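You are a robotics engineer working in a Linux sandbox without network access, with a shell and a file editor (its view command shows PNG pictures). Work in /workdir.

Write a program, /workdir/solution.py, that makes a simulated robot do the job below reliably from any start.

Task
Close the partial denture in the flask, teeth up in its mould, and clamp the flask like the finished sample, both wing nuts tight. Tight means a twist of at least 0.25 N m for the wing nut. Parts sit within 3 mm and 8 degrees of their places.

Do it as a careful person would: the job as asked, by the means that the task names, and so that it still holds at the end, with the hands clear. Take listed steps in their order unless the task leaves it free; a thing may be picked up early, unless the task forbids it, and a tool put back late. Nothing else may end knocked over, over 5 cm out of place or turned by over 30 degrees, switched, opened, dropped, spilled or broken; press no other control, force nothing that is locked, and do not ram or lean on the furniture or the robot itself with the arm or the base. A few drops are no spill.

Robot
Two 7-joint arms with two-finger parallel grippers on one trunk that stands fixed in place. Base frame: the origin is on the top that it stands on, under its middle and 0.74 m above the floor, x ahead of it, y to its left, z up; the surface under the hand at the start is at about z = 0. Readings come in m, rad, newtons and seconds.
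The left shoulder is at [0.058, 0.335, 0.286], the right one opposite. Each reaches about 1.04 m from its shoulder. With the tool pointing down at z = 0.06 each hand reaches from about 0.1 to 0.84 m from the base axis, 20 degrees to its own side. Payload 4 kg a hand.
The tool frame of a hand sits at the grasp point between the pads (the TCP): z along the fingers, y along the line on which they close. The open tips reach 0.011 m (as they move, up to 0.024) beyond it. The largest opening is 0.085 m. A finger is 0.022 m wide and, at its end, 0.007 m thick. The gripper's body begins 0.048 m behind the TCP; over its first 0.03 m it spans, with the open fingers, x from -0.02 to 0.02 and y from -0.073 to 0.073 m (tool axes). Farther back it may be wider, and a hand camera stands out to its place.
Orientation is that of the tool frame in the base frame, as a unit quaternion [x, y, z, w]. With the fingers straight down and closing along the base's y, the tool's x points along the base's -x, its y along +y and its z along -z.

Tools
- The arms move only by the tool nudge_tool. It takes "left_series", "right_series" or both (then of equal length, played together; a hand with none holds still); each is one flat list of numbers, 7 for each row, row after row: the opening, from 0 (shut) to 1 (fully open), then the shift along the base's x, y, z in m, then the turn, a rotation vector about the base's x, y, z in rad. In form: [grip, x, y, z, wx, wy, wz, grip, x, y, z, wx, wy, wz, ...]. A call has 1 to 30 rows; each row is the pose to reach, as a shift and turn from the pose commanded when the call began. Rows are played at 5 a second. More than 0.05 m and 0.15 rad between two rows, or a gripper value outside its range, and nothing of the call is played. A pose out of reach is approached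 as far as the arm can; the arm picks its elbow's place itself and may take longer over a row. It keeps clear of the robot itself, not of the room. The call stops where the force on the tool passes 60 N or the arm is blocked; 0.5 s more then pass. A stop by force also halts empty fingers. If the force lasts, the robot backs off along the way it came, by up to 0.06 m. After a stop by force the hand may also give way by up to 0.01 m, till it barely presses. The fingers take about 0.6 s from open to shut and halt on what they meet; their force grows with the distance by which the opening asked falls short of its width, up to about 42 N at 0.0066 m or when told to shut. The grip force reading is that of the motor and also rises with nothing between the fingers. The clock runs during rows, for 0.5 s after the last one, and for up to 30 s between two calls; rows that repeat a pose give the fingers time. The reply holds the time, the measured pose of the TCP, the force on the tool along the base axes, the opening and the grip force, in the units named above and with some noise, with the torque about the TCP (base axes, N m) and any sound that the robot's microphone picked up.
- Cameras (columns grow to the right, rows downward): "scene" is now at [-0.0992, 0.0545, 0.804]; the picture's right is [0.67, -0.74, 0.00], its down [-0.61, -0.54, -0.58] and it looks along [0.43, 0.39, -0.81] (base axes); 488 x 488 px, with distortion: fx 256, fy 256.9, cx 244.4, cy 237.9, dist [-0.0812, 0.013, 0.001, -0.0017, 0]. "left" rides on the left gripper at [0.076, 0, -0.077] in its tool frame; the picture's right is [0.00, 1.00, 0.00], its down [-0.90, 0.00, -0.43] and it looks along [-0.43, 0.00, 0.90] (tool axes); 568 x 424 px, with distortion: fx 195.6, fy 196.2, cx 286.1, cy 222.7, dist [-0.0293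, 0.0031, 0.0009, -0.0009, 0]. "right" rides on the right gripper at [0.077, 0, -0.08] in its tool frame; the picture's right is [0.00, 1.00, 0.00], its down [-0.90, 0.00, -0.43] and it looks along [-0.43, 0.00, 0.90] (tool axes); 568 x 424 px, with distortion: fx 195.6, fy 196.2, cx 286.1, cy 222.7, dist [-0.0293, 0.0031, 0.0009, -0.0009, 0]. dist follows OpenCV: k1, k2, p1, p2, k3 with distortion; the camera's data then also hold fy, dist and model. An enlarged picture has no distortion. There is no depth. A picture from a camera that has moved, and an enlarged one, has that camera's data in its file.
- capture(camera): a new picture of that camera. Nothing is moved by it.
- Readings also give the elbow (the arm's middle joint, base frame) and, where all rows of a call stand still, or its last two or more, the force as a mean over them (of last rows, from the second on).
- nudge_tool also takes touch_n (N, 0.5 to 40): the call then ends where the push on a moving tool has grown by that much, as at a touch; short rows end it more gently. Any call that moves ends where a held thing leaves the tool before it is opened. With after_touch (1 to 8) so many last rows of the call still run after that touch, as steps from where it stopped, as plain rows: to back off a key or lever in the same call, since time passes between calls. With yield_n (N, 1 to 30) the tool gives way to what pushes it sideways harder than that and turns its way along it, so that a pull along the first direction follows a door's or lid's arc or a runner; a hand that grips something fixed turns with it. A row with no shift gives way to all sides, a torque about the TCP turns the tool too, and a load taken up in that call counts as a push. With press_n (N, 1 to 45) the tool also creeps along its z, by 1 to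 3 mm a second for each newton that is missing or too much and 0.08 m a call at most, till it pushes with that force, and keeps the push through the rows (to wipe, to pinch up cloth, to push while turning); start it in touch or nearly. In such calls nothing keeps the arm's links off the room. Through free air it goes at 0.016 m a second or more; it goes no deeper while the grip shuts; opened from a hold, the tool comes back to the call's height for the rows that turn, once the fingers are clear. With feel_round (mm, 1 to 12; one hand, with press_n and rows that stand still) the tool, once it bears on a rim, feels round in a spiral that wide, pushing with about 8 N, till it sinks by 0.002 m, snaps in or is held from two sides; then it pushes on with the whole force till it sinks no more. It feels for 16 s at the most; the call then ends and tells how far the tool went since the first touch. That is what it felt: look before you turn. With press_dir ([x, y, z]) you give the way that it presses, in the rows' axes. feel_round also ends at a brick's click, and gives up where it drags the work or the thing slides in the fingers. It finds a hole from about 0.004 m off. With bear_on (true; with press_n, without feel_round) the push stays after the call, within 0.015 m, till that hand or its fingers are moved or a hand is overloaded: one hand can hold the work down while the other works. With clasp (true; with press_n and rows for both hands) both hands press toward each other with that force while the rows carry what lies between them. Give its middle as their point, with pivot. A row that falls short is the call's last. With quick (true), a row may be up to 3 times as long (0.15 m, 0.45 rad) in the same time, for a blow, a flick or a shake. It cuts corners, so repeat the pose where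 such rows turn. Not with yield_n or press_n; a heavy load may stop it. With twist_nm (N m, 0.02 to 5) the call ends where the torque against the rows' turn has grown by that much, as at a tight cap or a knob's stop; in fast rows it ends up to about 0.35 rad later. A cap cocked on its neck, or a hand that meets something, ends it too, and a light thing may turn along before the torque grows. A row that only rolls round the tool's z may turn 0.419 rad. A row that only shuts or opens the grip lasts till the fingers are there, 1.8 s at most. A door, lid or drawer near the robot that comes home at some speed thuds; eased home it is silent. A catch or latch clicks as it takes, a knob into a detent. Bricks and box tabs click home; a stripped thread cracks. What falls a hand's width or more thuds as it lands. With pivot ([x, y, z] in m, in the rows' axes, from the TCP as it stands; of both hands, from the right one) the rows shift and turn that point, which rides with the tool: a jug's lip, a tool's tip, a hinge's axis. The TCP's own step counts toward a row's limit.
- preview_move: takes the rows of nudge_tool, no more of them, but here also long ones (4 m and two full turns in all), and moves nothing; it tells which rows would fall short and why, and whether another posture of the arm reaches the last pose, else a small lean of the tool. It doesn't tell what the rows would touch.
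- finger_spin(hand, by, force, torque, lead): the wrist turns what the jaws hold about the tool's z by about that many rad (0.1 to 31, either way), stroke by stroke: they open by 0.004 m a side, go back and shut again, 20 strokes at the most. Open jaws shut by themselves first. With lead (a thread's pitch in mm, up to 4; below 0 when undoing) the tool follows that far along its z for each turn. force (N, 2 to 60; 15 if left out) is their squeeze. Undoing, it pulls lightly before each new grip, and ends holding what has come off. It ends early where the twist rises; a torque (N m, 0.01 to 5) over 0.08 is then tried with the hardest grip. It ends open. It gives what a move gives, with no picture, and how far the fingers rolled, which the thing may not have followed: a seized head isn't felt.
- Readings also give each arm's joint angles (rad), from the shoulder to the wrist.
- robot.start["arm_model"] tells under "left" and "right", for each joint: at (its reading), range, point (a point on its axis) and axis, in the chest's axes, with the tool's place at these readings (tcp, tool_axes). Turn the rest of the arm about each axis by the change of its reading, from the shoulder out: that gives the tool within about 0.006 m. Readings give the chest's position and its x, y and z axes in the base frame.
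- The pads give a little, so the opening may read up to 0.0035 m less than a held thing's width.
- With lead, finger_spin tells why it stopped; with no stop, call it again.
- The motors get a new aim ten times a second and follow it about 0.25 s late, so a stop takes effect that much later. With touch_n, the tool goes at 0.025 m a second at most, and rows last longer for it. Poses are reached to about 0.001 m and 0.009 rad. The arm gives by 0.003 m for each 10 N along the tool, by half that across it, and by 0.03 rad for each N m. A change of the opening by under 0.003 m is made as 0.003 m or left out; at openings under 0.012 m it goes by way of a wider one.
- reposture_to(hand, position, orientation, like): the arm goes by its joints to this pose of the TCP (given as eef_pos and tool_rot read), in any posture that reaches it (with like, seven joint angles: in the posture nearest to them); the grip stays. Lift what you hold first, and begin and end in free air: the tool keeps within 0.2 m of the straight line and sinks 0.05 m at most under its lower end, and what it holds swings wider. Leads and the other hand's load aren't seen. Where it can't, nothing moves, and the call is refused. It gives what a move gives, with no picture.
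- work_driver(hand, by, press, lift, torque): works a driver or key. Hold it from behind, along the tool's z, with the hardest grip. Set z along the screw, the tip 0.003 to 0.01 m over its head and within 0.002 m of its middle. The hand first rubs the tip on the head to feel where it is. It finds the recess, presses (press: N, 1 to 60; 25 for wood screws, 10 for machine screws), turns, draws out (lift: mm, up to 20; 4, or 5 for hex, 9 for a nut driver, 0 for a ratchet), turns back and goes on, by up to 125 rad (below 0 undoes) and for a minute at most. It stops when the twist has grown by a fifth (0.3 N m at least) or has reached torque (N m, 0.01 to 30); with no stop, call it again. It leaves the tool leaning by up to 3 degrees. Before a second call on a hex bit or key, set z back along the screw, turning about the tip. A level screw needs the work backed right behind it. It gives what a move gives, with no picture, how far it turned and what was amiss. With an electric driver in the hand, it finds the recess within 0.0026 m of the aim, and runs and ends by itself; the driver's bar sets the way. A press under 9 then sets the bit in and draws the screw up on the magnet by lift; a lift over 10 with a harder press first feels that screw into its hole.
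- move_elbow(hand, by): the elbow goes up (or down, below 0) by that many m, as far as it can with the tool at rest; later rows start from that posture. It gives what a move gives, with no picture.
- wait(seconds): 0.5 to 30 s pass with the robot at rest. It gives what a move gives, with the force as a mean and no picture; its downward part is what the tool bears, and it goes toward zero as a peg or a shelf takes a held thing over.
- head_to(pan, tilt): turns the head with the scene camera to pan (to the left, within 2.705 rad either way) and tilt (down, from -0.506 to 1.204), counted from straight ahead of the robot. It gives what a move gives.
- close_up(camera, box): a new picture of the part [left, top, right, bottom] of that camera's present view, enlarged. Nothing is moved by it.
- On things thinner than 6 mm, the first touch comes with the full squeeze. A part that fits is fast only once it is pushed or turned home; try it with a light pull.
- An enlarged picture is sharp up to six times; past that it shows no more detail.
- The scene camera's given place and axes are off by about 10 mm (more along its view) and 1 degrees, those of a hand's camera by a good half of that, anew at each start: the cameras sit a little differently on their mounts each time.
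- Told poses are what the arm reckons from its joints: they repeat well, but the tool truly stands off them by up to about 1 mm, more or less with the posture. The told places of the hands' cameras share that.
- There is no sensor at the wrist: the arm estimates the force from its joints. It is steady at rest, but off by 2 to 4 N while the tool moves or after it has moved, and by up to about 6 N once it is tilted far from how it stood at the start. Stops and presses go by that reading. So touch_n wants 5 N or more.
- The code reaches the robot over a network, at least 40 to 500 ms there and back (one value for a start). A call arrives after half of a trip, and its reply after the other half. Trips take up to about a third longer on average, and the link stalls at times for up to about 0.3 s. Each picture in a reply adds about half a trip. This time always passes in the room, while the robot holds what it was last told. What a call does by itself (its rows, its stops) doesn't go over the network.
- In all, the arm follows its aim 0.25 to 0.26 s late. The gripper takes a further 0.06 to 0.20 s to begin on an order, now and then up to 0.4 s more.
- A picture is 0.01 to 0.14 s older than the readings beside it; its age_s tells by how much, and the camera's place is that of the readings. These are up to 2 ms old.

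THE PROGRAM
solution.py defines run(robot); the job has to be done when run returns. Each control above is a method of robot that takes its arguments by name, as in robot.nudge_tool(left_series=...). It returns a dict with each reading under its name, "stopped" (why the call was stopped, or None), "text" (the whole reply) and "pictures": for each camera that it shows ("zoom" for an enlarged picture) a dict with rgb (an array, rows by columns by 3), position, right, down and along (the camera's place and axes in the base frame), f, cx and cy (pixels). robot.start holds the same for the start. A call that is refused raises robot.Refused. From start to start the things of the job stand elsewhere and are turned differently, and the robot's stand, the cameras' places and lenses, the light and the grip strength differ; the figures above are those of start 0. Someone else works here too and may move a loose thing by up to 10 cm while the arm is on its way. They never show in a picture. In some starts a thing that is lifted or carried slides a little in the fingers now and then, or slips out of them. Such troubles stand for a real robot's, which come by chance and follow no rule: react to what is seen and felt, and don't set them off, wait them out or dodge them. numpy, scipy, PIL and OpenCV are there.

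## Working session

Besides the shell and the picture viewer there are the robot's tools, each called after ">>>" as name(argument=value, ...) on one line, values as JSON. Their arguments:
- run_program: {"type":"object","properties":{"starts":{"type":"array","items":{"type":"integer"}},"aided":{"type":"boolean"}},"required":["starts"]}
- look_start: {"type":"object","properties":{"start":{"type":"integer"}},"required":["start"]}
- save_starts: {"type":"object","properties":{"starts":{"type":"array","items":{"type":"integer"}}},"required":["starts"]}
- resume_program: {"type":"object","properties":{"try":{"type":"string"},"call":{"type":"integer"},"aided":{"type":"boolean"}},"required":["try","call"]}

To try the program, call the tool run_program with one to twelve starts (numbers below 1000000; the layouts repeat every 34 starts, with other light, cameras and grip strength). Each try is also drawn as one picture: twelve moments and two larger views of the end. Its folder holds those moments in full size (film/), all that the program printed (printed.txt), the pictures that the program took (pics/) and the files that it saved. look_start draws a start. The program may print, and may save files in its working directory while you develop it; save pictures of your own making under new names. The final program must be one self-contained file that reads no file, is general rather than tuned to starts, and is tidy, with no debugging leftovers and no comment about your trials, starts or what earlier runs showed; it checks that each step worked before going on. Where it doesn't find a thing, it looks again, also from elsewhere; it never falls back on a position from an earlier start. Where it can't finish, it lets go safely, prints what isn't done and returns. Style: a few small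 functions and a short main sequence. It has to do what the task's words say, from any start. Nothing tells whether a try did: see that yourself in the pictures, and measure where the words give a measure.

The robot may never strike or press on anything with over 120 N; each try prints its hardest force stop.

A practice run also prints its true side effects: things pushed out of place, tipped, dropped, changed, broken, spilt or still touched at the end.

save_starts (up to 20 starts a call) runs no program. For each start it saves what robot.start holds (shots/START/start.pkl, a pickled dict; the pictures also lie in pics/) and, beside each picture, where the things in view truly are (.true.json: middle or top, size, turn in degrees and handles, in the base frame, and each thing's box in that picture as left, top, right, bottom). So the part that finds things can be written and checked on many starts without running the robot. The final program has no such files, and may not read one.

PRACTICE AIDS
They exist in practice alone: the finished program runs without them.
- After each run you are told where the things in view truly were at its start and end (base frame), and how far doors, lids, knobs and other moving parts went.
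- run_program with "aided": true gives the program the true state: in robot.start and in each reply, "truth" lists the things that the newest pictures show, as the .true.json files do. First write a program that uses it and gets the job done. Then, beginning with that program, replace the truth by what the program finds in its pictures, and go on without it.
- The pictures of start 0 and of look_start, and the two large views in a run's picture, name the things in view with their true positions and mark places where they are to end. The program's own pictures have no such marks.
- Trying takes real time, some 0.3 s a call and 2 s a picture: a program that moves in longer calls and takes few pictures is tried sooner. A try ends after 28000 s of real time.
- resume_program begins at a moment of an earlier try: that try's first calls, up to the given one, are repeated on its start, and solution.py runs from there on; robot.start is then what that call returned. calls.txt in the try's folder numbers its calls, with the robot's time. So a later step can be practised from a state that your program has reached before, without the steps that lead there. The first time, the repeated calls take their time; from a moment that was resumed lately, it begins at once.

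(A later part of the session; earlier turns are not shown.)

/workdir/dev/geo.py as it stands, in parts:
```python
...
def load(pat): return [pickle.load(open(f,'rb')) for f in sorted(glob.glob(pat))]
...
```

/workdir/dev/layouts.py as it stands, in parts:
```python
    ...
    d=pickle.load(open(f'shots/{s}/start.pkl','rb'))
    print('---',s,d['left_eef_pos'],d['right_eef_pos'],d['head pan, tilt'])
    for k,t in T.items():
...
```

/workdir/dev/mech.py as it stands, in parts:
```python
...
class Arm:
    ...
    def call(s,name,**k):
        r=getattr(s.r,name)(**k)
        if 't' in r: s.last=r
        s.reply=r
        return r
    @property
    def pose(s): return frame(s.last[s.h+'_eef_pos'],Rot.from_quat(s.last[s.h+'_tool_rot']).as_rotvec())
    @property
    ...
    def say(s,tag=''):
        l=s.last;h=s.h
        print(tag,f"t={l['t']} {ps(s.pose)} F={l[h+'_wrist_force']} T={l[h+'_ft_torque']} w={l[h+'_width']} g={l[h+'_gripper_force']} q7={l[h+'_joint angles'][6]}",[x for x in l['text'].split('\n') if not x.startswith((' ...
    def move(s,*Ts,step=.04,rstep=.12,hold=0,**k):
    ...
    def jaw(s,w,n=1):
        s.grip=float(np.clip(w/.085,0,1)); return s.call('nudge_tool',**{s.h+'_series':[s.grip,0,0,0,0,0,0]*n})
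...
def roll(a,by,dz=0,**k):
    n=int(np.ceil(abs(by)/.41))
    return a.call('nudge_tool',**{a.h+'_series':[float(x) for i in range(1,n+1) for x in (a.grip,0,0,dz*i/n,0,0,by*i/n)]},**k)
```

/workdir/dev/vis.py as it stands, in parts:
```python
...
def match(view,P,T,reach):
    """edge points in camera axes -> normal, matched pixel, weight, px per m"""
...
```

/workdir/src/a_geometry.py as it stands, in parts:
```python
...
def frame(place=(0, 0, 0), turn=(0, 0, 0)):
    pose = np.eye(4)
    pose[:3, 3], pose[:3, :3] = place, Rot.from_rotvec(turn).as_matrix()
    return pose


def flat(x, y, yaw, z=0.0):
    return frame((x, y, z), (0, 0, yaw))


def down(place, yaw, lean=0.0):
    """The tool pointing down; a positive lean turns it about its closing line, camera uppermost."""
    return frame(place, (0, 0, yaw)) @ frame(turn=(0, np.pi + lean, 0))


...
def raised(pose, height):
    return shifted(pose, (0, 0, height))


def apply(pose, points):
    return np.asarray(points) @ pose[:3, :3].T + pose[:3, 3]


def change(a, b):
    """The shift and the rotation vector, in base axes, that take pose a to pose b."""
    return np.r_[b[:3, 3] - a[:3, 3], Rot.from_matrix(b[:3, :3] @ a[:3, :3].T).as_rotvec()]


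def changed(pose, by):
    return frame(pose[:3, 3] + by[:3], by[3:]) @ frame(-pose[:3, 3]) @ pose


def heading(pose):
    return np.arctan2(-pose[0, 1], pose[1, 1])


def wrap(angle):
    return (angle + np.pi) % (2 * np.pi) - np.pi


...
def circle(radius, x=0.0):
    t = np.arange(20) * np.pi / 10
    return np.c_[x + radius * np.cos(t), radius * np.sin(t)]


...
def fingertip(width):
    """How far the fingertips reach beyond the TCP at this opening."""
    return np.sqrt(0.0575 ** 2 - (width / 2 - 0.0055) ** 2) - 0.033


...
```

>>> resume_program(try="018_start0", call=621, aided=true)

```text
start 0: the program ran to its end; ended at 926 s after 49 calls; force stops 0; side effects: none; picture: runs/019_start0/film.png
truly, at the start (base frame, m): flask clamp middle [0.429, 0.599, 0.047], turned 1.0 degrees; lower flask half middle [0.467, 0.446, 0.016], turned 173.0 degrees; partial denture middle [0.223, 0.511, 0.008], turned -144.0 degrees; flask ring middle [0.246, 0.714, 0.012], turned -63.0 degrees; flask lid middle [0.338, 0.425, 0.008], turned 58.0 degrees; pressure bar middle [0.211, 0.355, 0.005], turned 92.0 degrees; wing nut middle [0.254, 0.597, 0.009], turned 69.0 degrees; wing nut middle [0.353, 0.73, 0.009], turned 139.0 degrees; folded yellow t-shirt middle [0.352, -0.105, 0.031], turned 91.0 degrees; folded yellow t-shirt middle [0.349, -0.109, 0.01], turned 89.0 degrees; finished sample middle [0.104, 0.52, 0.049], turned 105.0 degrees
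truly, at the end (base frame, m): flask clamp middle [0.354, 0.575, 0.047], turned -111.0 degrees; lower flask half middle [0.354, 0.575, 0.028], turned 69.0 degrees; flask ring middle [0.353, 0.574, 0.046], turned -111.0 degrees; flask lid middle [0.353, 0.574, 0.059], turned -111.0 degrees; pressure bar middle [0.354, 0.575, 0.072], turned -112.0 degrees; wing nut middle [0.333, 0.521, 0.087], turned -81.0 degrees; wing nut middle [0.375, 0.629, 0.088], turned 14.0 degrees; finished sample middle [0.104, 0.52, 0.049], turned 105.0 degrees; folded yellow t-shirt middle [0.352, -0.105, 0.031], turned 91.0 degrees; folded yellow t-shirt middle [0.349, -0.109, 0.01], turned 89.0 degrees; sample sign middle [-0.011, 0.52, 0.081], turned 90.0 degrees; gauze box middle [-0.046, 0.74, 0.03], turned 81.0 degrees
over t=878.3 [331.50 521.90 127.60 | -38.28 0.58 179.92] F=[-1.0, 0.7, 0.9] T=[-0.22, -0.02, -0.02] w=0.0604 g=0.0 q7=2.023 []
locate nut [331.66 521.14 77.73 | -128.72 0.00 -0.02] 0.6
at1 t=881.7 [332.40 521.40 107.30 | -38.90 -0.25 179.97] F=[-1.8, 0.3, -0.1] T=[0.1, -0.26, -0.1] w=0.0604 g=0.0 q7=2.093 []
closed 141.1 107.4 [-1.5, -0.3, 2.3] [-0.07, 0.01] 0.0399 [] [('fla', -111.0, 0.0), ('win', -128.0, 0.077), ('win', -17.0, 0.077)]
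tighten .35 140.5 107.3 [-2.3, -0.5, 2.5] [-0.29, -0.16] 0.0399 ['stopped in row 2 (left hand): the torque grew by the amount '] [('fla', -111.0, 0.0), ('win', -128.0, 0.077), ('win', -13.0, 0.077)]
tighten +.35 140.2 107.2 [-1.1, -0.1, -0.1] [-0.17, -0.04] 0.0399 ['stopped in row 2 (left hand): the torque grew by the amount '] [('fla', -112.0, 0.0), ('win', -128.0, 0.077), ('win', -6.0, 0.077)]
open 140.4 107.1 [-0.3, -0.3, 0.0] [0.01, 0.02] 0.0601 [] [('fla', -112.0, 0.0), ('win', -127.0, 0.077), ('win', -4.0, 0.077)]
closed 140.4 107.2 [1.0, 0.9, -0.1] [0.05, -0.03] 0.0399 [] [('fla', -112.0, 0.0), ('win', -127.0, 0.077), ('win', -4.0, 0.077)]
tighten .6 pressed 111.9 100.9 [-6.1, -1.4, 19.1] [-0.04, -0.01] 0.0168 [] [('fla', -111.0, 0.0), ('win', -96.0, 0.077), ('win', 0.0, 0.077)]
open 111.9 100.7 [-2.3, 0.7, -0.4] [0.12, 0.13] 0.0604 [] [('fla', -111.0, 0.0), ('win', -95.0, 0.077), ('win', 0.0, 0.077)]
closed 112.0 100.9 [-1.2, 1.5, -0.1] [0.0, -0.05] 0.0168 [] [('fla', -111.0, 0.0), ('win', -95.0, 0.077), ('win', 5.0, 0.077)]
loosen .35 113.9 100.8 [-1.4, 1.5, 0.1] [0.03, 0.01] 0.0168 ['stopped in row 3 (left hand): the torque grew by the amount '] [('fla', -111.0, 0.0), ('win', -94.0, 0.077), ('win', 6.0, 0.077)]
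loosen 124.9 100.9 [0.6, 2.4, -0.7] [-0.45, -0.36] 0.0168 [] [('fla', -111.0, 0.0), ('win', -85.0, 0.077), ('win', 9.0, 0.077)]
loosen 136.8 100.9 [-0.6, 0.2, 1.3] [-0.15, 0.1] 0.0168 [] [('fla', -111.0, 0.0), ('win', -73.0, 0.077), ('win', 12.0, 0.077)]
tighten 125.5 100.9 [-0.8, 2.3, 1.6] [0.22, 0.19] 0.0168 [] [('fla', -111.0, 0.0), ('win', -74.0, 0.077), ('win', 14.0, 0.077)]
tighten 114.0 100.8 [-4.4, 2.8, 2.8] [0.19, 0.14] 0.0168 [] [('fla', -111.0, 0.0), ('win', -81.0, 0.077), ('win', 14.0, 0.077)]
open 113.8 100.6 [-2.2, 1.4, 1.6] [0.15, 0.14] 0.0601 [] [('fla', -111.0, 0.0), ('win', -81.0, 0.077), ('win', 14.0, 0.077)]
```

```bash
cd /workdir; cut -c1-220 runs/019_start0/printed.txt | head -n 8
```

```text
over t=878.3 [331.50 521.90 127.60 | -38.28 0.58 179.92] F=[-1.0, 0.7, 0.9] T=[-0.22, -0.02, -0.02] w=0.0604 g=0.0 q7=2.023 []
locate nut [331.66 521.14 77.73 | -128.72 0.00 -0.02] 0.6
at1 t=881.7 [332.40 521.40 107.30 | -38.90 -0.25 179.97] F=[-1.8, 0.3, -0.1] T=[0.1, -0.26, -0.1] w=0.0604 g=0.0 q7=2.093 []
closed 141.1 107.4 [-1.5, -0.3, 2.3] [-0.07, 0.01] 0.0399 [] [('fla', -111.0, 0.0), ('win', -128.0, 0.077), ('win', -17.0, 0.077)]
tighten .35 140.5 107.3 [-2.3, -0.5, 2.5] [-0.29, -0.16] 0.0399 ['stopped in row 2 (left hand): the torque grew by the amount '] [('fla', -111.0, 0.0), ('win', -128.0, 0.077), ('win', -13.0, 0.077)]
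tighten +.35 140.2 107.2 [-1.1, -0.1, -0.1] [-0.17, -0.04] 0.0399 ['stopped in row 2 (left hand): the torque grew by the amount '] [('fla', -112.0, 0.0), ('win', -128.0, 0.077), ('win', -6.0, 0.077)]
open 140.4 107.1 [-0.3, -0.3, 0.0] [0.01, 0.02] 0.0601 [] [('fla', -112.0, 0.0), ('win', -127.0, 0.077), ('win', -4.0, 0.077)]
closed 140.4 107.2 [1.0, 0.9, -0.1] [0.05, -0.03] 0.0399 [] [('fla', -112.0, 0.0), ('win', -127.0, 0.077), ('win', -4.0, 0.077)]
```

```bash
cd /workdir; grep -n "" runs/016_start0/calls.txt | sed -n '415,440p' | cut -d: -f2 | tr '\n' ';'; grep -c . runs/016_start0/printed.txt; cat >> dev/mech.py <<'E'
class Nuts:
    def __init__(s,a,off=(-.0011,.0007)): s.a=a; s.off=np.array(off); s.p={}; s.see()
    def see(s):
        a=s.a; a.tr=a.call('close_up',camera=a.h,box=[0,0,568,424]).get('truth')
        c=[t for t in a.tr if 'clamp' in t['name']][0]; s.cy=c['yaw']; C=flat(*c['centre'][:2],np.radians(c['yaw']))
        for t in a.tr:
            if 'nut' in t['name'] and t['centre'][2]>.05: s.p[0 if apply(inv(C),t['centre'])[0]>0 else 1]=t
        return [s.cy]+[(round((s.p[k]['yaw']-s.cy)%360),s.p[k]['foot_top_z'][0]) for k in sorted(s.p)]
    def brief(s,tag):
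        a=s.a; l=a.last; txt=[x[:40] for x in l['text'].split('\n') if 'sound' in x or 'heard' in x or 'stopped' in x or 'crack' in x or 'reach' in x]
        print(tag,l['t'],round(np.degrees(heading(a.pose))),round(a.pose[2,3]*1e3,1),l['left_wrist_force'],l['left_ft_torque'][2],l['left_width'],txt,s.see())
    def take(s,k,tip=.005,mid=250):
        a=s.a; a.jaw(.054); t=s.p[k]; p=np.array(t['centre'][:2])+s.off; y=t['yaw']; y+=180*round((mid-y)/180)
        g=down((*p,.077+tip+fingertip(.017)),np.radians(y))
        if norm(a.pose[:2,3]-p)>.01: a.move(raised(a.pose,.03),down((*p,a.pose[2,3]+.03),heading(a.pose)))
        cur=np.degrees(heading(a.pose)); cur+=360*round((mid-30-cur)/360)
        if abs(y-cur)>5: roll(a,np.radians(y-cur))
        a.move(g,hold=1); a.jaw(0,2)
E
cat > solution.py <<'E'
exec(open('/workdir/dev/mech.py').read())
def run(robot):
    a=Arm(robot,'left',[0.0041,0.0065,-0.0169,0.0098,-0.0073,-0.0016]); d=np.radians
    n=Nuts(a); n.brief('start'); n.take(1,mid=300); roll(a,-d(179),-.0006); n.brief('2 down')
    for r in range(4):
        for k in (0,1):
            n.take(k); n.brief(f'take{k}')
            for i in range(3): roll(a,-d(15)); n.brief('  t')
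            a.jaw(.054); n.brief(' open')
    for i in range(3): a.call('wait',seconds=10); n.brief('wait')
E
```

```text
415 659.6 s nudge_tool;416 661.2 s nudge_tool;417 661.4 s close_up;418 663.2 s nudge_tool;419 663.4 s close_up;420 665.2 s nudge_tool;421 665.4 s close_up;422 667.2 s nudge_tool;423 667.3 s close_up;424 669.2 s nudge_tool;425 669.3 s close_up;426 671.2 s nudge_tool;427 671.5 s close_up;428 673.4 s nudge_tool;429 673.5 s close_up;430 675.4 s nudge_tool;431 675.5 s close_up;432 677.3 s nudge_tool;433 677.5 s close_up;434 679.3 s nudge_tool;435 679.4 s close_up;436 681.1 s nudge_tool;437 681.2 s close_up;438 684.7 s nudge_tool;439 686.3 s nudge_tool;440 686.5 s close_up;37
```

>>> resume_program(try="016_start0", call=428, aided=true)

```text
start 0: the program ran to its end; ended at 812 s after 126 calls; force stops 0; side effects: none; picture: runs/020_start0/film.png
truly, at the start (base frame, m): flask clamp middle [0.429, 0.599, 0.047], turned 1.0 degrees; lower flask half middle [0.467, 0.446, 0.016], turned 173.0 degrees; partial denture middle [0.223, 0.511, 0.008], turned -144.0 degrees; flask ring middle [0.246, 0.714, 0.012], turned -63.0 degrees; flask lid middle [0.338, 0.425, 0.008], turned 58.0 degrees; pressure bar middle [0.211, 0.355, 0.005], turned 92.0 degrees; wing nut middle [0.254, 0.597, 0.009], turned 69.0 degrees; wing nut middle [0.353, 0.73, 0.009], turned 139.0 degrees; folded yellow t-shirt middle [0.352, -0.105, 0.031], turned 91.0 degrees; folded yellow t-shirt middle [0.349, -0.109, 0.01], turned 89.0 degrees; finished sample middle [0.104, 0.52, 0.049], turned 105.0 degrees
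truly, at the end (base frame, m): flask clamp middle [0.43, 0.597, 0.047], turned 0.0 degrees; lower flask half middle [0.431, 0.597, 0.028], turned -180.0 degrees; flask ring middle [0.431, 0.596, 0.046], turned 0.0 degrees; flask lid middle [0.431, 0.596, 0.059], turned 0.0 degrees; pressure bar middle [0.431, 0.597, 0.072], turned 0.0 degrees; wing nut middle [0.488, 0.597, 0.087], turned 39.0 degrees; wing nut middle [0.372, 0.597, 0.087], turned 37.0 degrees; finished sample middle [0.104, 0.52, 0.049], turned 105.0 degrees; folded yellow t-shirt middle [0.352, -0.105, 0.031], turned 91.0 degrees; folded yellow t-shirt middle [0.349, -0.109, 0.01], turned 89.0 degrees; sample sign middle [-0.011, 0.52, 0.081], turned 90.0 degrees; gauze box middle [-0.046, 0.74, 0.03], turned 81.0 degrees
n 721.5 -140 106.5 [-1.4, -0.1, 0.1] 0.06 0.0541 [] [0.0, (68, 0.077), (85, 0.077)]
take1 727.7 -95 105.9 [0.4, -1.4, 1.2] -0.07 0.0168 [] [0.0, (68, 0.077), (85, 0.077)]
  t 728.7 -110 105.7 [2.3, 1.0, 0.7] 0.24 0.0168 [] [0.0, (68, 0.077), (82, 0.077)]
  t 729.8 -125 105.6 [2.8, 0.0, -0.6] 0.16 0.0168 [] [0.0, (68, 0.077), (77, 0.077)]
  t 730.8 -140 105.6 [2.0, 0.6, -0.8] 0.32 0.0168 [] [0.0, (68, 0.077), (65, 0.077)]
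 open 732.6 -140 105.6 [-2.0, 1.9, -0.8] -0.01 0.0541 [] [0.0, (68, 0.077), (65, 0.077)]
take0 740.2 -112 105.5 [-0.4, 0.2, 1.1] 0.04 0.0168 [] [0.0, (68, 0.077), (65, 0.077)]
  t 741.2 -126 105.5 [-0.8, 0.9, 0.5] 0.03 0.0168 [] [0.0, (68, 0.077), (65, 0.077)]
  t 742.2 -142 105.4 [-0.1, 0.8, 0.1] 0.44 0.0168 [] [0.0, (67, 0.077), (65, 0.077)]
  t 743.2 -156 105.4 [-0.3, 0.2, 0.0] 0.37 0.0168 [] [0.0, (53, 0.077), (65, 0.077)]
 open 745.0 -157 105.3 [-0.7, 1.2, 0.1] 0.05 0.0541 [] [0.0, (53, 0.077), (65, 0.077)]
take1 751.0 -115 106.1 [-1.6, 0.1, 0.2] -0.07 0.0168 [] [0.0, (53, 0.077), (65, 0.077)]
  t 752.0 -130 106.1 [-1.2, -0.8, 0.7] 0.21 0.0168 [] [0.0, (53, 0.077), (65, 0.077)]
  t 752.9 -144 106.1 [-0.1, -0.6, 0.5] 0.22 0.0168 [] [0.0, (53, 0.077), (64, 0.077)]
  t 753.9 -159 106.1 [1.4, -1.4, -0.2] 0.53 0.0168 [] [0.0, (53, 0.077), (50, 0.077)]
 open 755.3 -160 105.9 [-1.4, 0.7, -0.9] -0.05 0.0541 [] [0.0, (53, 0.077), (50, 0.077)]
take0 762.8 -127 105.8 [-3.8, 2.7, 0.6] -0.27 0.0168 [] [0.0, (53, 0.077), (50, 0.077)]
  t 763.8 -142 105.8 [-1.9, 2.3, 0.5] 0.27 0.0168 [] [0.0, (53, 0.077), (50, 0.077)]
  t 764.8 -156 106.0 [-2.0, 1.3, -0.5] 0.14 0.0168 [] [0.0, (53, 0.077), (50, 0.077)]
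  t 765.8 -171 106.0 [-1.9, 0.7, 1.4] 0.65 0.0172 [] [0.0, (40, 0.077), (50, 0.077)]
 open 767.2 -172 105.9 [-2.1, 1.1, 0.0] -0.07 0.0541 [] [0.0, (39, 0.077), (50, 0.077)]
take1 774.1 -130 105.7 [-2.3, 0.3, 0.2] -0.2 0.0168 [] [0.0, (39, 0.077), (50, 0.077)]
  t 775.3 -145 105.7 [-2.3, -0.1, 0.4] 0.0 0.0168 [] [0.0, (39, 0.077), (50, 0.077)]
  t 776.3 -159 105.8 [-1.3, -0.6, 1.9] 0.51 0.0168 [] [0.0, (39, 0.077), (50, 0.077)]
  t 777.2 -173 105.7 [-0.5, -0.3, 1.9] 0.9 0.0172 [] [0.0, (39, 0.077), (37, 0.077)]
 open 779.4 -175 106.6 [-1.2, 0.0, 0.3] -0.01 0.0541 [] [0.0, (39, 0.077), (37, 0.077)]
wait 790.2 -175 106.5 [-1.2, 0.0, 0.3] -0.01 0.0541 [] [0.0, (39, 0.077), (37, 0.077)]
wait 800.9 -175 106.5 [-1.2, 0.1, 0.3] -0.01 0.0541 [] [0.0, (39, 0.077), (37, 0.077)]
wait 811.7 -175 106.5 [-1.2, 0.1, 0.3] 0.0 0.0541 [] [0.0, (39, 0.077), (37, 0.077)]
```

```bash
cd /workdir; cut -c1-220 runs/020_start0/printed.txt | head -n 26
```

```text
start 673.4 129 106.1 [1.6, -1.4, 0.6] -0.09 0.0168 [] [0.0, (129, 0.077), (309, 0.078)]
2 down 686.6 129 105.2 [-1.9, -2.1, 1.2] 0.13 0.0168 [] [0.0, (130, 0.077), (130, 0.077)]
take0 697.3 -50 106.3 [0.1, 0.8, 0.6] 0.02 0.0168 [] [0.0, (129, 0.077), (129, 0.077)]
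  t 698.4 -65 106.2 [-0.8, 0.8, 0.8] 0.0 0.0168 [] [0.0, (115, 0.077), (129, 0.077)]
  t 699.3 -80 106.0 [-1.4, 1.3, 1.2] -0.07 0.0168 [] [0.0, (99, 0.077), (129, 0.077)]
  t 700.3 -95 106.2 [-2.7, -0.7, 1.3] 0.12 0.0168 [] [0.0, (84, 0.077), (129, 0.077)]
 open 701.7 -95 106.6 [-0.5, 0.6, 0.4] 0.05 0.0541 [] [0.0, (84, 0.077), (129, 0.077)]
take1 707.6 -51 105.8 [1.2, 2.8, 0.4] 0.03 0.0168 [] [0.0, (85, 0.077), (129, 0.077)]
  t 708.6 -66 105.3 [2.7, 3.4, 0.8] 0.1 0.0168 [] [0.0, (85, 0.077), (114, 0.077)]
  t 709.6 -81 105.2 [2.3, 3.4, 0.4] 0.12 0.0168 [] [0.0, (85, 0.077), (100, 0.077)]
  t 710.6 -96 105.3 [1.2, 3.9, 0.3] 0.2 0.0168 [] [0.0, (85, 0.077), (85, 0.077)]
 open 712.4 -96 105.3 [-1.7, 1.7, 0.3] -0.01 0.0541 [] [0.0, (85, 0.077), (85, 0.077)]
take0 717.2 -95 106.6 [1.8, 1.2, 0.4] -0.02 0.0168 [] [0.0, (85, 0.077), (85, 0.077)]
  t 718.2 -110 106.5 [0.7, 0.7, 0.5] 0.18 0.0168 [] [0.0, (74, 0.077), (85, 0.077)]
  t 719.1 -125 106.8 [1.5, -1.8, 1.2] 0.19 0.0168 [] [0.0, (74, 0.077), (85, 0.077)]
  t 720.1 -140 106.7 [0.9, -2.1, 0.9] 0.21 0.0168 [] [0.0, (68, 0.077), (85, 0.077)]
 open 721.5 -140 106.5 [-1.4, -0.1, 0.1] 0.06 0.0541 [] [0.0, (68, 0.077), (85, 0.077)]
take1 727.7 -95 105.9 [0.4, -1.4, 1.2] -0.07 0.0168 [] [0.0, (68, 0.077), (85, 0.077)]
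  t 728.7 -110 105.7 [2.3, 1.0, 0.7] 0.24 0.0168 [] [0.0, (68, 0.077), (82, 0.077)]
  t 729.8 -125 105.6 [2.8, 0.0, -0.6] 0.16 0.0168 [] [0.0, (68, 0.077), (77, 0.077)]
  t 730.8 -140 105.6 [2.0, 0.6, -0.8] 0.32 0.0168 [] [0.0, (68, 0.077), (65, 0.077)]
 open 732.6 -140 105.6 [-2.0, 1.9, -0.8] -0.01 0.0541 [] [0.0, (68, 0.077), (65, 0.077)]
take0 740.2 -112 105.5 [-0.4, 0.2, 1.1] 0.04 0.0168 [] [0.0, (68, 0.077), (65, 0.077)]
  t 741.2 -126 105.5 [-0.8, 0.9, 0.5] 0.03 0.0168 [] [0.0, (68, 0.077), (65, 0.077)]
  t 742.2 -142 105.4 [-0.1, 0.8, 0.1] 0.44 0.0168 [] [0.0, (67, 0.077), (65, 0.077)]
  t 743.2 -156 105.4 [-0.3, 0.2, 0.0] 0.37 0.0168 [] [0.0, (53, 0.077), (65, 0.077)]
```

```bash
cd /workdir; cat > dev/truth.py <<'E'
import re,ast,numpy as np
def layouts():
    L={}
    for line in open('/workdir/dev/layouts.txt'):
        if line.startswith('---'): k=int(line.split()[1]); L[k]=[]; continue
        m=re.match(r'\s+(.*?) (\[.*?\]) (\[.*?\]) (\S+) (\S+) (\[.*?\])',line)
        L[k].append(dict(name=m[1],centre=np.array(eval(m[2])),size=eval(m[3]),yaw=float(m[4]),tilt=float(m[5])))
    return L
SHORT={'flask clamp':'clamp','lower flask half':'lower','partial denture':'denture','flask ring':'ring','flask lid':'lid','pressure bar':'bar','wing nut':'nut'}
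E
python - <<'E'
import sys; sys.path.insert(0,'/workdir/dev')
from truth import *
import cv2
L=layouts(); tiles=[]
for k,ts in L.items():
    im=np.full((300,170,3),255,np.uint8); P=lambda x,y:(int(40+x*170),int(160-y*170))
    for x,y in((.06,.33),(.06,-.33)): cv2.circle(im,P(x,y),8,(0,0,0),-1); cv2.circle(im,P(x,y),int(.245*170),(200,200,200),1); cv2.circle(im,P(x,y),int(.70*170),(200,200,200),1)
    cv2.circle(im,P(0,0),8,(0,0,0),-1)
    for t in ts:
        n=SHORT.get(t['name']); col={'clamp':(0,0,255),'lower':(0,160,220),'ring':(0,160,220),'lid':(0,160,220),'bar':(255,0,0),'nut':(255,0,255),'denture':(0,180,0)}.get(n,(150,150,150))
        a=np.radians(t['yaw']); R=np.array([[np.cos(a),-np.sin(a)],[np.sin(a),np.cos(a)]]); q=np.array([[1,1],[1,-1],[-1,-1],[-1,1]])*np.array(t['size'][:2])/2@R.T+t['centre'][:2]
        cv2.fillPoly(im,[np.array([P(*p) for p in q])],col)
    cv2.putText(im,str(k),(135,20),0,.6,(0,0,0),2); cv2.rectangle(im,(0,0),(169,299),(0,0,0)); tiles.append(im)
tiles+=[tiles[0]*0]*2
cv2.imwrite('/workdir/dev/m1.png',np.vstack([np.hstack(tiles[i:i+9]) for i in range(0,36,9)]))
E
```

```text
(no output)
```

View /workdir/dev/m1.png

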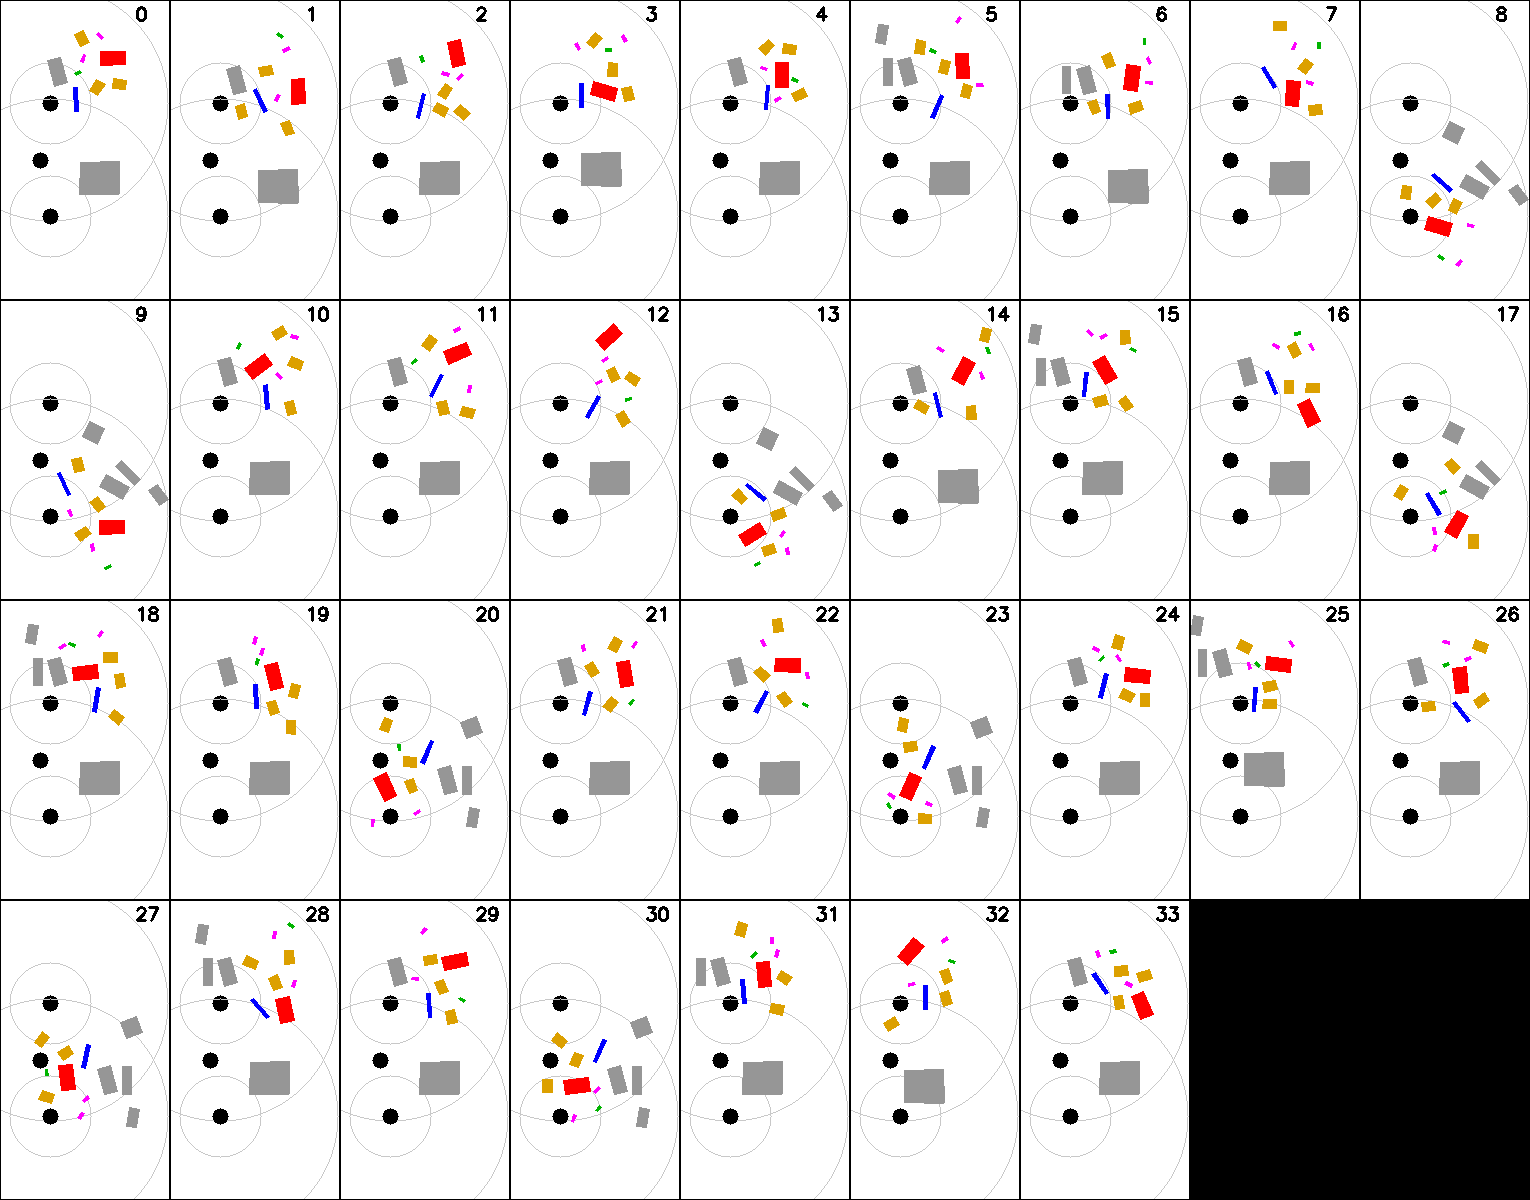

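```bash
cd /workdir; grep -- '---' dev/layouts.txt | sed -n '4p;9p;10p;14p;18p;21p;24p;28p;31p;33p'; python - <<'E'
import sys; sys.path.insert(0,'/workdir/dev')
from truth import *
import cv2
L=layouts()
print({(SHORT[t['name']],t['tilt']) for ts in L.values() for t in ts if t['name'] in SHORT})
def poly(t):
    a=np.radians(t['yaw']); R=np.array([[np.cos(a),-np.sin(a)],[np.sin(a),np.cos(a)]]); q=np.array([[1,1],[1,-1],[-1,-1],[-1,1]])*np.array(t['size'][:2])/2@R.T+t['centre'][:2]
    return np.vstack([np.linspace(q[i-1],q[i],30) for i in range(4)])
g=[]
for k,ts in L.items():
    for i,a in enumerate(ts):
        for b in ts[:i]:
            if a['name'] in SHORT or b['name'] in SHORT: g.append((round(1e3*np.linalg.norm(poly(a)[:,None]-poly(b),axis=2).min()),k,a['name'][-7:],b['name'][-7:]))
print(sorted(g)[:14])
import pickle
p=pickle.load(open('runs/011_start0/v002_nut_on.pkl','rb')); print({k:v for k,v in p.items() if k!='rgb'})
p=pickle.load(open('runs/011_start0/v001_nut.pkl','rb')); print({k:v for k,v in p.items() if k!='rgb'})
E
```

```text
--- 3 [0.4027, 0.4802, 0.3701] [0.376, 0.0158, 0.3669] [0.859, 0.791]
--- 8 [0.5382, -0.0701, 0.2859] [0.3679, -0.4793, 0.3294] [-0.731, 1.201]
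--- 9 [0.5355, -0.0915, 0.2849] [0.3552, -0.544, 0.3559] [-0.417, 1.075]
--- 13 [0.4546, -0.0657, 0.3794] [0.4196, -0.574, 0.3376] [-1.026, 1.018]
--- 17 [0.4594, -0.0235, 0.369] [0.374, -0.5038, 0.3419] [-0.337, 1.059]
--- 20 [0.4537, -0.0742, 0.3799] [0.4093, -0.6311, 0.3108] [-0.264, 1.201]
--- 23 [0.4589, -0.0245, 0.38] [0.403, -0.4986, 0.3477] [-0.197, 1.201]
--- 27 [0.4579, -0.0394, 0.3741] [0.4271, -0.574, 0.3624] [-0.045, 1.152]
--- 30 [0.455, -0.0675, 0.3778] [0.4142, -0.4707, 0.3741] [-0.229, 1.237]
--- 32 [0.4578, 0.5443, 0.3447] [0.3721, 0.0573, 0.2876] [0.897, 1.14]
{('clamp', 0.0), ('lower', 0.0), ('ring', 0.0), ('bar', 0.0), ('denture', 0.0), ('nut', 90.0), ('lid', 0.0)}
[(18, 18, 'ing nut', 'denture'), (19, 4, 'denture', 'k clamp'), (21, 5, 'ing nut', 'ask lid'), (22, 12, 'ask lid', 'sk ring'), (22, 30, 'ing nut', 'k clamp'), (23, 15, 'sk ring', 'denture'), (24, 3, 'ask lid', 'k clamp'), (25, 20, 'ure bar', 'ask lid'), (25, 27, 'ask lid', 'k clamp'), (26, 10, 'ing nut', 'sk ring'), (26, 19, 'ing nut', 'denture'), (26, 23, 'ing nut', 'k clamp'), (26, 25, 'ing nut', 'denture'), (28, 29, ' sample', 'ing nut')]
{'position': array([0.4835, 0.6757, 0.2173]), 'right': array([ 0.9997,  0.022 , -0.0078]), 'down': array([ 0.0233, -0.9029,  0.4293]), 'along': array([ 0.0023, -0.4293, -0.9032]), 'f': 662.2, 'cx': 305.4, 'cy': 152.6, 'age_s': 0.071, 'tcp': [0.4853, 0.5997, 0.1396], 'quat': [0.699, 0.715, -0.002, -0.003], 'width': 0.0172, 'cal': array([ 0.0041,  0.0065, -0.0169,  0.0098, -0.0073, -0.0016])}
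{'position': array([0.2892, 0.4223, 0.1545]), 'right': array([-0.3895,  0.921 ,  0.0041]), 'down': array([0.8316, 0.3497, 0.4315]), 'along': array([ 0.396 ,  0.1715, -0.902 ]), 'f': 1145.3, 'cx': 328.3, 'cy': 182.0, 'age_s': 0.088, 'tcp': [0.3598, 0.4522, 0.0771], 'quat': [-0.199, 0.98, 0.002, 0.001], 'width': 0.0564, 'cal': array([ 0.0041,  0.0065, -0.0169,  0.0098, -0.0073, -0.0016])}
```

```bash
cd /workdir; cat > dev/collect.py <<'E'
exec(open('/workdir/dev/mech.py').read())
def polar(a,sh,r,az,z,tw):
    p=a.pose; d=p[:2,3]-sh; az0=np.arctan2(d[1],d[0]); s0=np.array([norm(d),az0,p[2,3],wrap(heading(p)-az0-np.pi)]); s1=np.array([r,az,z,tw])
    n=int(max(abs(s1[1]-s0[1])/.1,abs(s1[1]+s1[3]-s0[1]-s0[3])/.13,abs(s1[0]-s0[0])/.03,abs(s1[2]-s0[2])/.03))+1
    Ts=[]
    for i in range(1,n+1):
        r_,az_,z_,tw_=s0+(s1-s0)*i/n; Ts.append(down((sh[0]+r_*np.cos(az_),sh[1]+r_*np.sin(az_),z_),az_+np.pi+tw_))
    cur=a.pose
    while Ts:
        part,Ts=Ts[:20],Ts[20:]
        seq=[];b=cur
        for T in part:
            d=change(b,T); m=int(max(1,np.ceil(norm(d[:3])/.048),np.ceil(norm(d[3:])/.145))); seq+=[changed(b,d*i/m) for i in range(1,m+1)]; b=T
        for j in range(0,len(seq),29):
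            s=seq[j:j+29]; s=s+[s[-1]]
            a.call('nudge_tool',**{a.h+'_series':[float(x) for T in s for x in (a.grip,*change(cur,T))]}); cur=s[-1]
def shot(a,box,out,tag):
    pic=dict(a.call('close_up',camera=a.h,box=box)['pictures']['zoom']); pic.update(tcp=a.last[a.h+'_eef_pos'],quat=a.last[a.h+'_tool_rot'],width=a.width,hand=a.h,tag=tag,box=box)
    pic['rgb']=cv2.imencode('.png',pic['rgb'])[1]; out.append(pic)
def run(robot):
    out=[]; arms=[Arm(robot,h) for h in ('left','right')]; S=[np.array([.06,.33]),np.array([.06,-.33])]
    pan,tilt=robot.start['head pan, tilt']; sc=robot.start['pictures']['scene']; gaze=(sc['position']-sc['along']*sc['position'][2]/sc['along'][2])[:2]; print('gaze',gaze)
    order=(0,1) if robot.start['left_eef_pos'][1]>.2 else (1,0)
    for i in order:
        a=arms[i]; s=1-2*i; polar(a,S[i],.35,s*np.radians(54),.33,s*np.pi/2); a.say('parked')
    for i in order:
        a=arms[i]; s=1-2*i; a.last=arms[1-i].last if arms[1-i].last['t']>a.last['t'] else a.last
        first=True
        for az in np.radians((138,96,54,12,-30,-72)):
            p=S[i]+.35*np.array([np.cos(az),s*np.sin(az)])
            if norm(p-gaze)>.62: continue
            polar(a,S[i],.35,s*az,.33,s*np.pi/2); a.say('station')
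            for box in ([0,0,284,212],[284,0,568,212],[0,150,284,362],[284,150,568,362]): shot(a,box,out,('station',round(np.degrees(az))))
            if first and abs(az)<1:
                first=False
                for w in (.05,.02,.085):
                    a.jaw(w,2)
                    if w==.085: shot(a,[160,225,280,315],out,('finger',w)); shot(a,[290,225,410,315],out,('finger',w))
                    else: shot(a,[196,205,376,340],out,('finger',w))
        polar(a,S[i],.35,s*np.radians(54),.33,s*np.pi/2)
    pickle.dump(out,open('survey.pkl','wb'))
E
cp dev/collect.py solution.py
```

```text
(no output)
```

>>> run_program(starts=[0,20,13], aided=true)

```text
start 0: the program ran to its end; ended at 64 s after 62 calls; force stops 0; side effects: none; picture: runs/021_start0/film.png
truly, at the start (base frame, m): flask clamp middle [0.429, 0.599, 0.047], turned 1.0 degrees; lower flask half middle [0.467, 0.446, 0.016], turned 173.0 degrees; partial denture middle [0.223, 0.511, 0.008], turned -144.0 degrees; flask ring middle [0.246, 0.714, 0.012], turned -63.0 degrees; flask lid middle [0.338, 0.425, 0.008], turned 58.0 degrees; pressure bar middle [0.211, 0.355, 0.005], turned 92.0 degrees; wing nut middle [0.254, 0.597, 0.009], turned 69.0 degrees; wing nut middle [0.353, 0.73, 0.009], turned 139.0 degrees; folded yellow t-shirt middle [0.352, -0.105, 0.031], turned 91.0 degrees; folded yellow t-shirt middle [0.349, -0.109, 0.01], turned 89.0 degrees; finished sample middle [0.104, 0.52, 0.049], turned 105.0 degrees
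truly, at the end (base frame, m): flask clamp middle [0.429, 0.599, 0.047], turned 1.0 degrees; lower flask half middle [0.467, 0.446, 0.016], turned 173.0 degrees; partial denture middle [0.223, 0.511, 0.008], turned -144.0 degrees; flask ring middle [0.246, 0.714, 0.012], turned -63.0 degrees; flask lid middle [0.338, 0.425, 0.008], turned 58.0 degrees; pressure bar middle [0.211, 0.355, 0.005], turned 92.0 degrees; wing nut middle [0.254, 0.597, 0.009], turned 69.0 degrees; wing nut middle [0.353, 0.73, 0.009], turned 139.0 degrees; finished sample middle [0.104, 0.52, 0.049], turned 105.0 degrees; sample sign middle [-0.011, 0.52, 0.081], turned 90.0 degrees
truly, parts that move: teal box right back ear turns from 90 (shut) to 0 (open) degrees: 0 at the start, 0 to 0 on the way, 0 at the end
gaze [0.3307 0.4396]
parked t=1.8 [265.20 613.30 329.70 | 144.00 -0.14 179.93] F=[-1.1, -0.7, -0.5] T=[0.12, -0.09, 0.04] w=0.0851 g=0.1 q7=-1.515 []
parked t=13.0 [265.80 -613.20 329.50 | -144.00 0.33 -179.89] F=[0.1, 0.6, 0.0] T=[-0.05, -0.01, 0.06] w=0.0851 g=0.0 q7=-1.087 []
station t=16.9 [-200.00 564.00 330.30 | -131.99 0.47 -179.92] F=[-0.3, 1.3, -1.2] T=[-0.09, -0.16, -0.16] w=0.0851 g=0.0 q7=-1.37 []
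station t=20.2 [24.00 678.00 329.90 | -174.04 -0.45 179.75] F=[-1.6, 0.4, -1.1] T=[-0.23, -0.17, -0.15] w=0.0851 g=0.1 q7=-1.47 []
station t=23.3 [265.70 613.00 330.40 | 144.11 -0.11 -179.60] F=[-1.9, 0.8, -1.0] T=[0.04, -0.2, 0.05] w=0.0851 g=0.1 q7=-1.508 []
station t=31.6 [402.30 402.20 330.20 | 101.77 0.02 179.84] F=[-1.0, 1.4, -0.2] T=[-0.3, -0.07, -0.26] w=0.0851 g=0.0 q7=-1.546 []
station t=34.7 [362.80 156.10 330.00 | 59.90 0.14 -179.79] F=[-0.8, 0.6, -0.2] T=[-0.2, -0.05, -0.09] w=0.0851 g=0.0 q7=-1.587 []
station t=37.8 [168.20 -2.90 329.10 | 18.06 -0.11 179.98] F=[0.1, 0.2, -0.9] T=[-0.06, 0.0, -0.09] w=0.0851 g=0.0 q7=-1.669 []
station t=48.6 [362.60 -154.90 330.30 | -60.00 -0.26 -179.98] F=[-0.4, -0.5, 1.2] T=[0.02, -0.23, 0.18] w=0.0851 g=0.0 q7=-1.065 []
station t=56.7 [167.70 2.80 329.90 | -17.83 -0.36 179.94] F=[-0.5, 0.0, 0.3] T=[0.11, -0.12, 0.0] w=0.0851 g=0.0 q7=-1.042 []

start 20: the program ran to its end; ended at 72 s after 67 calls; force stops 0; side effects: none; picture: runs/021_start20/film.png
truly, at the start (base frame, m): flask clamp middle [0.031, -0.16, 0.047], turned 114.0 degrees; lower flask half middle [0.036, 0.206, 0.016], turned 69.0 degrees; partial denture middle [0.114, 0.072, 0.008], turned -88.0 degrees; flask ring middle [0.183, -0.153, 0.012], turned -69.0 degrees; flask lid middle [0.176, -0.012, 0.008], turned 177.0 degrees; pressure bar middle [0.278, 0.046, 0.005], turned -113.0 degrees; wing nut middle [0.22, -0.308, 0.009], turned 41.0 degrees; wing nut middle [-0.043, -0.37, 0.009], turned -94.0 degrees; sample sign middle [0.511, -0.12, 0.081], turned -90.0 degrees; finished sample middle [0.396, -0.12, 0.049], turned -75.0 degrees; gauze box middle [0.546, -0.34, 0.03], turned -99.0 degrees; pumice tub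 middle [0.536, 0.19, 0.05], turned -70.0 degrees
truly, at the end (base frame, m): flask clamp middle [0.031, -0.16, 0.047], turned 114.0 degrees; lower flask half middle [0.036, 0.206, 0.016], turned 69.0 degrees; partial denture middle [0.114, 0.072, 0.008], turned -88.0 degrees; flask ring middle [0.183, -0.153, 0.012], turned -69.0 degrees; flask lid middle [0.176, -0.012, 0.008], turned 177.0 degrees; pressure bar middle [0.278, 0.046, 0.005], turned -113.0 degrees; wing nut middle [0.22, -0.308, 0.009], turned 41.0 degrees; wing nut middle [-0.043, -0.37, 0.009], turned -94.0 degrees; folded yellow t-shirt middle [0.148, 0.505, 0.031], turned -89.0 degrees; folded yellow t-shirt middle [0.151, 0.509, 0.01], turned -91.0 degrees
gaze [ 0.1943 -0.0953]
parked t=1.9 [265.00 -612.80 330.40 | -144.00 0.33 -179.89] F=[1.5, 0.0, 1.5] T=[0.17, 0.37, 0.12] w=0.0851 g=0.0 q7=-1.515 []
parked t=13.3 [265.80 613.10 329.90 | 144.11 -0.14 179.93] F=[0.4, 0.9, -1.1] T=[0.01, 0.02, 0.06] w=0.0851 g=0.0 q7=-1.056 []
station t=17.2 [-199.90 -564.10 329.90 | 131.84 0.10 179.95] F=[0.9, -0.7, 1.1] T=[0.31, 0.0, -0.08] w=0.0851 g=0.1 q7=-1.395 []
station t=20.9 [23.80 -677.80 329.90 | 174.15 -0.46 -179.98] F=[-0.6, -0.3, 1.2] T=[0.0, -0.15, -0.04] w=0.0851 g=0.0 q7=-1.471 []
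station t=24.6 [266.00 -613.20 329.50 | -144.25 -0.11 179.96] F=[0.4, 0.7, 1.1] T=[-0.13, -0.07, 0.05] w=0.0851 g=0.1 q7=-1.518 []
station t=34.1 [401.80 -403.20 330.90 | -102.43 0.00 180.00] F=[0.3, -0.5, 2.3] T=[0.26, 0.05, -0.14] w=0.0847 g=0.1 q7=-1.562 []
station t=37.8 [363.10 -154.40 329.90 | -59.90 0.10 179.94] F=[0.9, -0.7, 1.6] T=[0.14, 0.11, 0.03] w=0.0847 g=0.0 q7=-1.599 []
station t=41.5 [167.80 2.50 329.50 | -17.95 -0.23 -179.96] F=[2.6, 0.0, 2.4] T=[0.16, 0.25, 0.14] w=0.0847 g=0.1 q7=-1.677 []
station t=51.5 [402.40 402.60 330.10 | 102.02 -0.16 179.98] F=[0.1, 1.9, 0.9] T=[-0.23, 0.07, 0.07] w=0.0851 g=0.1 q7=-1.038 []
station t=61.1 [362.90 155.10 329.50 | 59.85 -0.04 179.84] F=[1.5, 1.5, 0.1] T=[-0.17, 0.26, 0.07] w=0.0851 g=0.1 q7=-0.998 []
station t=64.8 [168.70 -2.50 330.20 | 17.95 0.08 -179.76] F=[0.8, 2.2, 0.5] T=[-0.19, 0.13, 0.09] w=0.0851 g=0.0 q7=-0.96 []

start 13: the program ran to its end; ended at 62 s after 51 calls; force stops 0; side effects: none; picture: runs/021_start13/film.png
truly, at the start (base frame, m): flask clamp middle [0.191, -0.438, 0.047], turned -149.0 degrees; lower flask half middle [0.344, -0.32, 0.016], turned -160.0 degrees; partial denture middle [0.221, -0.61, 0.008], turned 31.0 degrees; flask ring middle [0.289, -0.528, 0.012], turned 18.0 degrees; flask lid middle [0.116, -0.217, 0.008], turned 135.0 degrees; pressure bar middle [0.21, -0.189, 0.005], turned -39.0 degrees; wing nut middle [0.367, -0.436, 0.009], turned -127.0 degrees; wing nut middle [0.396, -0.538, 0.009], turned -84.0 degrees; sample sign middle [0.482, -0.112, 0.081], turned -45.0 degrees; finished sample middle [0.4, -0.194, 0.049], turned -30.0 degrees; pumice tub middle [0.28, 0.124, 0.05], turned -25.0 degrees; gauze box middle [0.662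, -0.243, 0.03], turned -54.0 degrees
truly, at the end (base frame, m): flask clamp middle [0.191, -0.438, 0.047], turned -149.0 degrees; lower flask half middle [0.344, -0.32, 0.016], turned -160.0 degrees; partial denture middle [0.221, -0.61, 0.008], turned 31.0 degrees; flask ring middle [0.289, -0.528, 0.012], turned 18.0 degrees; flask lid middle [0.116, -0.217, 0.008], turned 135.0 degrees; pressure bar middle [0.21, -0.189, 0.005], turned -39.0 degrees; wing nut middle [0.367, -0.436, 0.009], turned -127.0 degrees; wing nut middle [0.396, -0.538, 0.009], turned -84.0 degrees; mask box middle [0.226, 0.453, 0.04], turned 139.0 degrees
truly, parts that move: teal box inner wall turns from 90 (shut) to 0 (open) degrees: -0 at the start, -0 to -0 on the way, -0 at the end; teal box wall top turns from 90 (shut) to 0 (open) degrees: -0 at the start, -0 to -0 on the way, -0 at the end
gaze [ 0.1343 -0.4866]
parked t=1.8 [265.30 -612.90 329.70 | -143.89 0.22 -179.93] F=[-0.3, -0.7, -0.7] T=[0.18, -0.05, 0.04] w=0.0852 g=0.0 q7=-1.506 []
parked t=13.2 [265.20 613.40 329.70 | 143.78 0.29 -179.85] F=[1.8, 1.8, 0.7] T=[-0.09, 0.06, 0.02] w=0.0852 g=0.1 q7=-1.136 []
station t=17.1 [-199.50 -564.00 330.70 | 131.99 -0.20 179.84] F=[-0.5, 0.4, -0.3] T=[0.07, -0.17, 0.02] w=0.0852 g=0.0 q7=-1.375 []
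station t=20.8 [23.30 -678.70 329.60 | 173.69 -0.11 -179.88] F=[-1.4, 0.8, 0.5] T=[-0.16, -0.21, -0.02] w=0.0852 g=0.0 q7=-1.459 []
station t=24.5 [265.70 -612.90 329.40 | -143.89 0.11 -179.96] F=[-1.3, -1.0, 0.3] T=[0.03, -0.31, 0.06] w=0.0852 g=0.0 q7=-1.501 []
station t=33.6 [402.20 -402.10 330.10 | -101.77 -0.16 -179.98] F=[-0.9, 0.0, -0.6] T=[0.05, -0.22, 0.01] w=0.0852 g=0.2 q7=-1.552 []
station t=37.1 [363.30 -155.50 330.50 | -60.00 0.26 179.98] F=[-1.9, -0.6, -0.9] T=[0.09, -0.42, -0.11] w=0.0852 g=0.2 q7=-1.587 []
station t=40.6 [167.70 2.50 330.10 | -18.30 -0.34 -179.95] F=[-1.4, -0.4, -0.8] T=[0.14, -0.32, -0.07] w=0.0852 g=0.0 q7=-1.658 []
station t=54.4 [168.10 -3.20 329.80 | 17.72 -0.24 -179.92] F=[0.6, 4.6, 0.7] T=[-0.63, 0.12, 0.06] w=0.0852 g=0.0 q7=-1.307 []
```

```bash
cd /workdir; ls -la --time-style=full-iso runs/02[1-9]*/survey.pkl
```

```text
-rw-r--r-- 1 agent agent 12751975 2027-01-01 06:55:36.638324665 +0000 runs/021_start0/survey.pkl
-rw-r--r-- 1 agent agent  8764302 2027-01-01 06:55:34.202324562 +0000 runs/021_start13/survey.pkl
-rw-r--r-- 1 agent agent 14626432 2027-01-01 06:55:46.190325068 +0000 runs/021_start20/survey.pkl
```

```bash
cd /workdir; cat > dev/sv.py <<'E'
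import pickle,glob,sys
exec(open('/workdir/src/a_geometry.py').read()); exec(open('/workdir/src/b_vision.py').read())
np.set_printoptions(precision=4,suppress=True,linewidth=200)
class FakeArm:
    def __init__(s,h): s.hand=h; s.mount_error=np.zeros(6)
    def at(s,p):
        s.pose=frame(p['tcp'],Rot.from_quat(p['quat']).as_rotvec()); s.width=p['width']; return s
def load(k):
    P=pickle.load(open(sorted(glob.glob(f'/workdir/runs/*_start{k}/survey.pkl'))[-1],'rb'))
    for p in P: p['rgb']=cv2.imdecode(p['rgb'],1)
    return P
E
python - <<'E'
exec(open('/workdir/dev/sv.py').read())
rows=[]
for k in (0,20):
    F=[p for p in load(k) if p['tag'][0]=='finger'][:4]
    for p in F: print(k,p['hand'],p['tag'],p['width'],p['f'],p['rgb'].shape)
    rows.append(np.hstack([cv2.resize(p['rgb'][:,:,::-1],(400,300),interpolation=cv2.INTER_AREA) for p in F]))
cv2.imwrite('dev/m1.png',np.clip(255*(np.vstack(rows)/255.)**.7,0,255).astype(np.uint8))
E
```

```text
0 left ('finger', 0.05) 0.0505 603.2 (421, 568, 3)
0 left ('finger', 0.02) 0.0205 603.2 (421, 568, 3)
0 left ('finger', 0.085) 0.0851 904.2 (421, 568, 3)
0 left ('finger', 0.085) 0.0851 902.3 (421, 568, 3)
20 right ('finger', 0.05) 0.05 603.2 (421, 568, 3)
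20 right ('finger', 0.02) 0.0199 603.2 (421, 568, 3)
20 right ('finger', 0.085) 0.0847 904.2 (421, 568, 3)
20 right ('finger', 0.085) 0.0847 902.3 (421, 568, 3)
```

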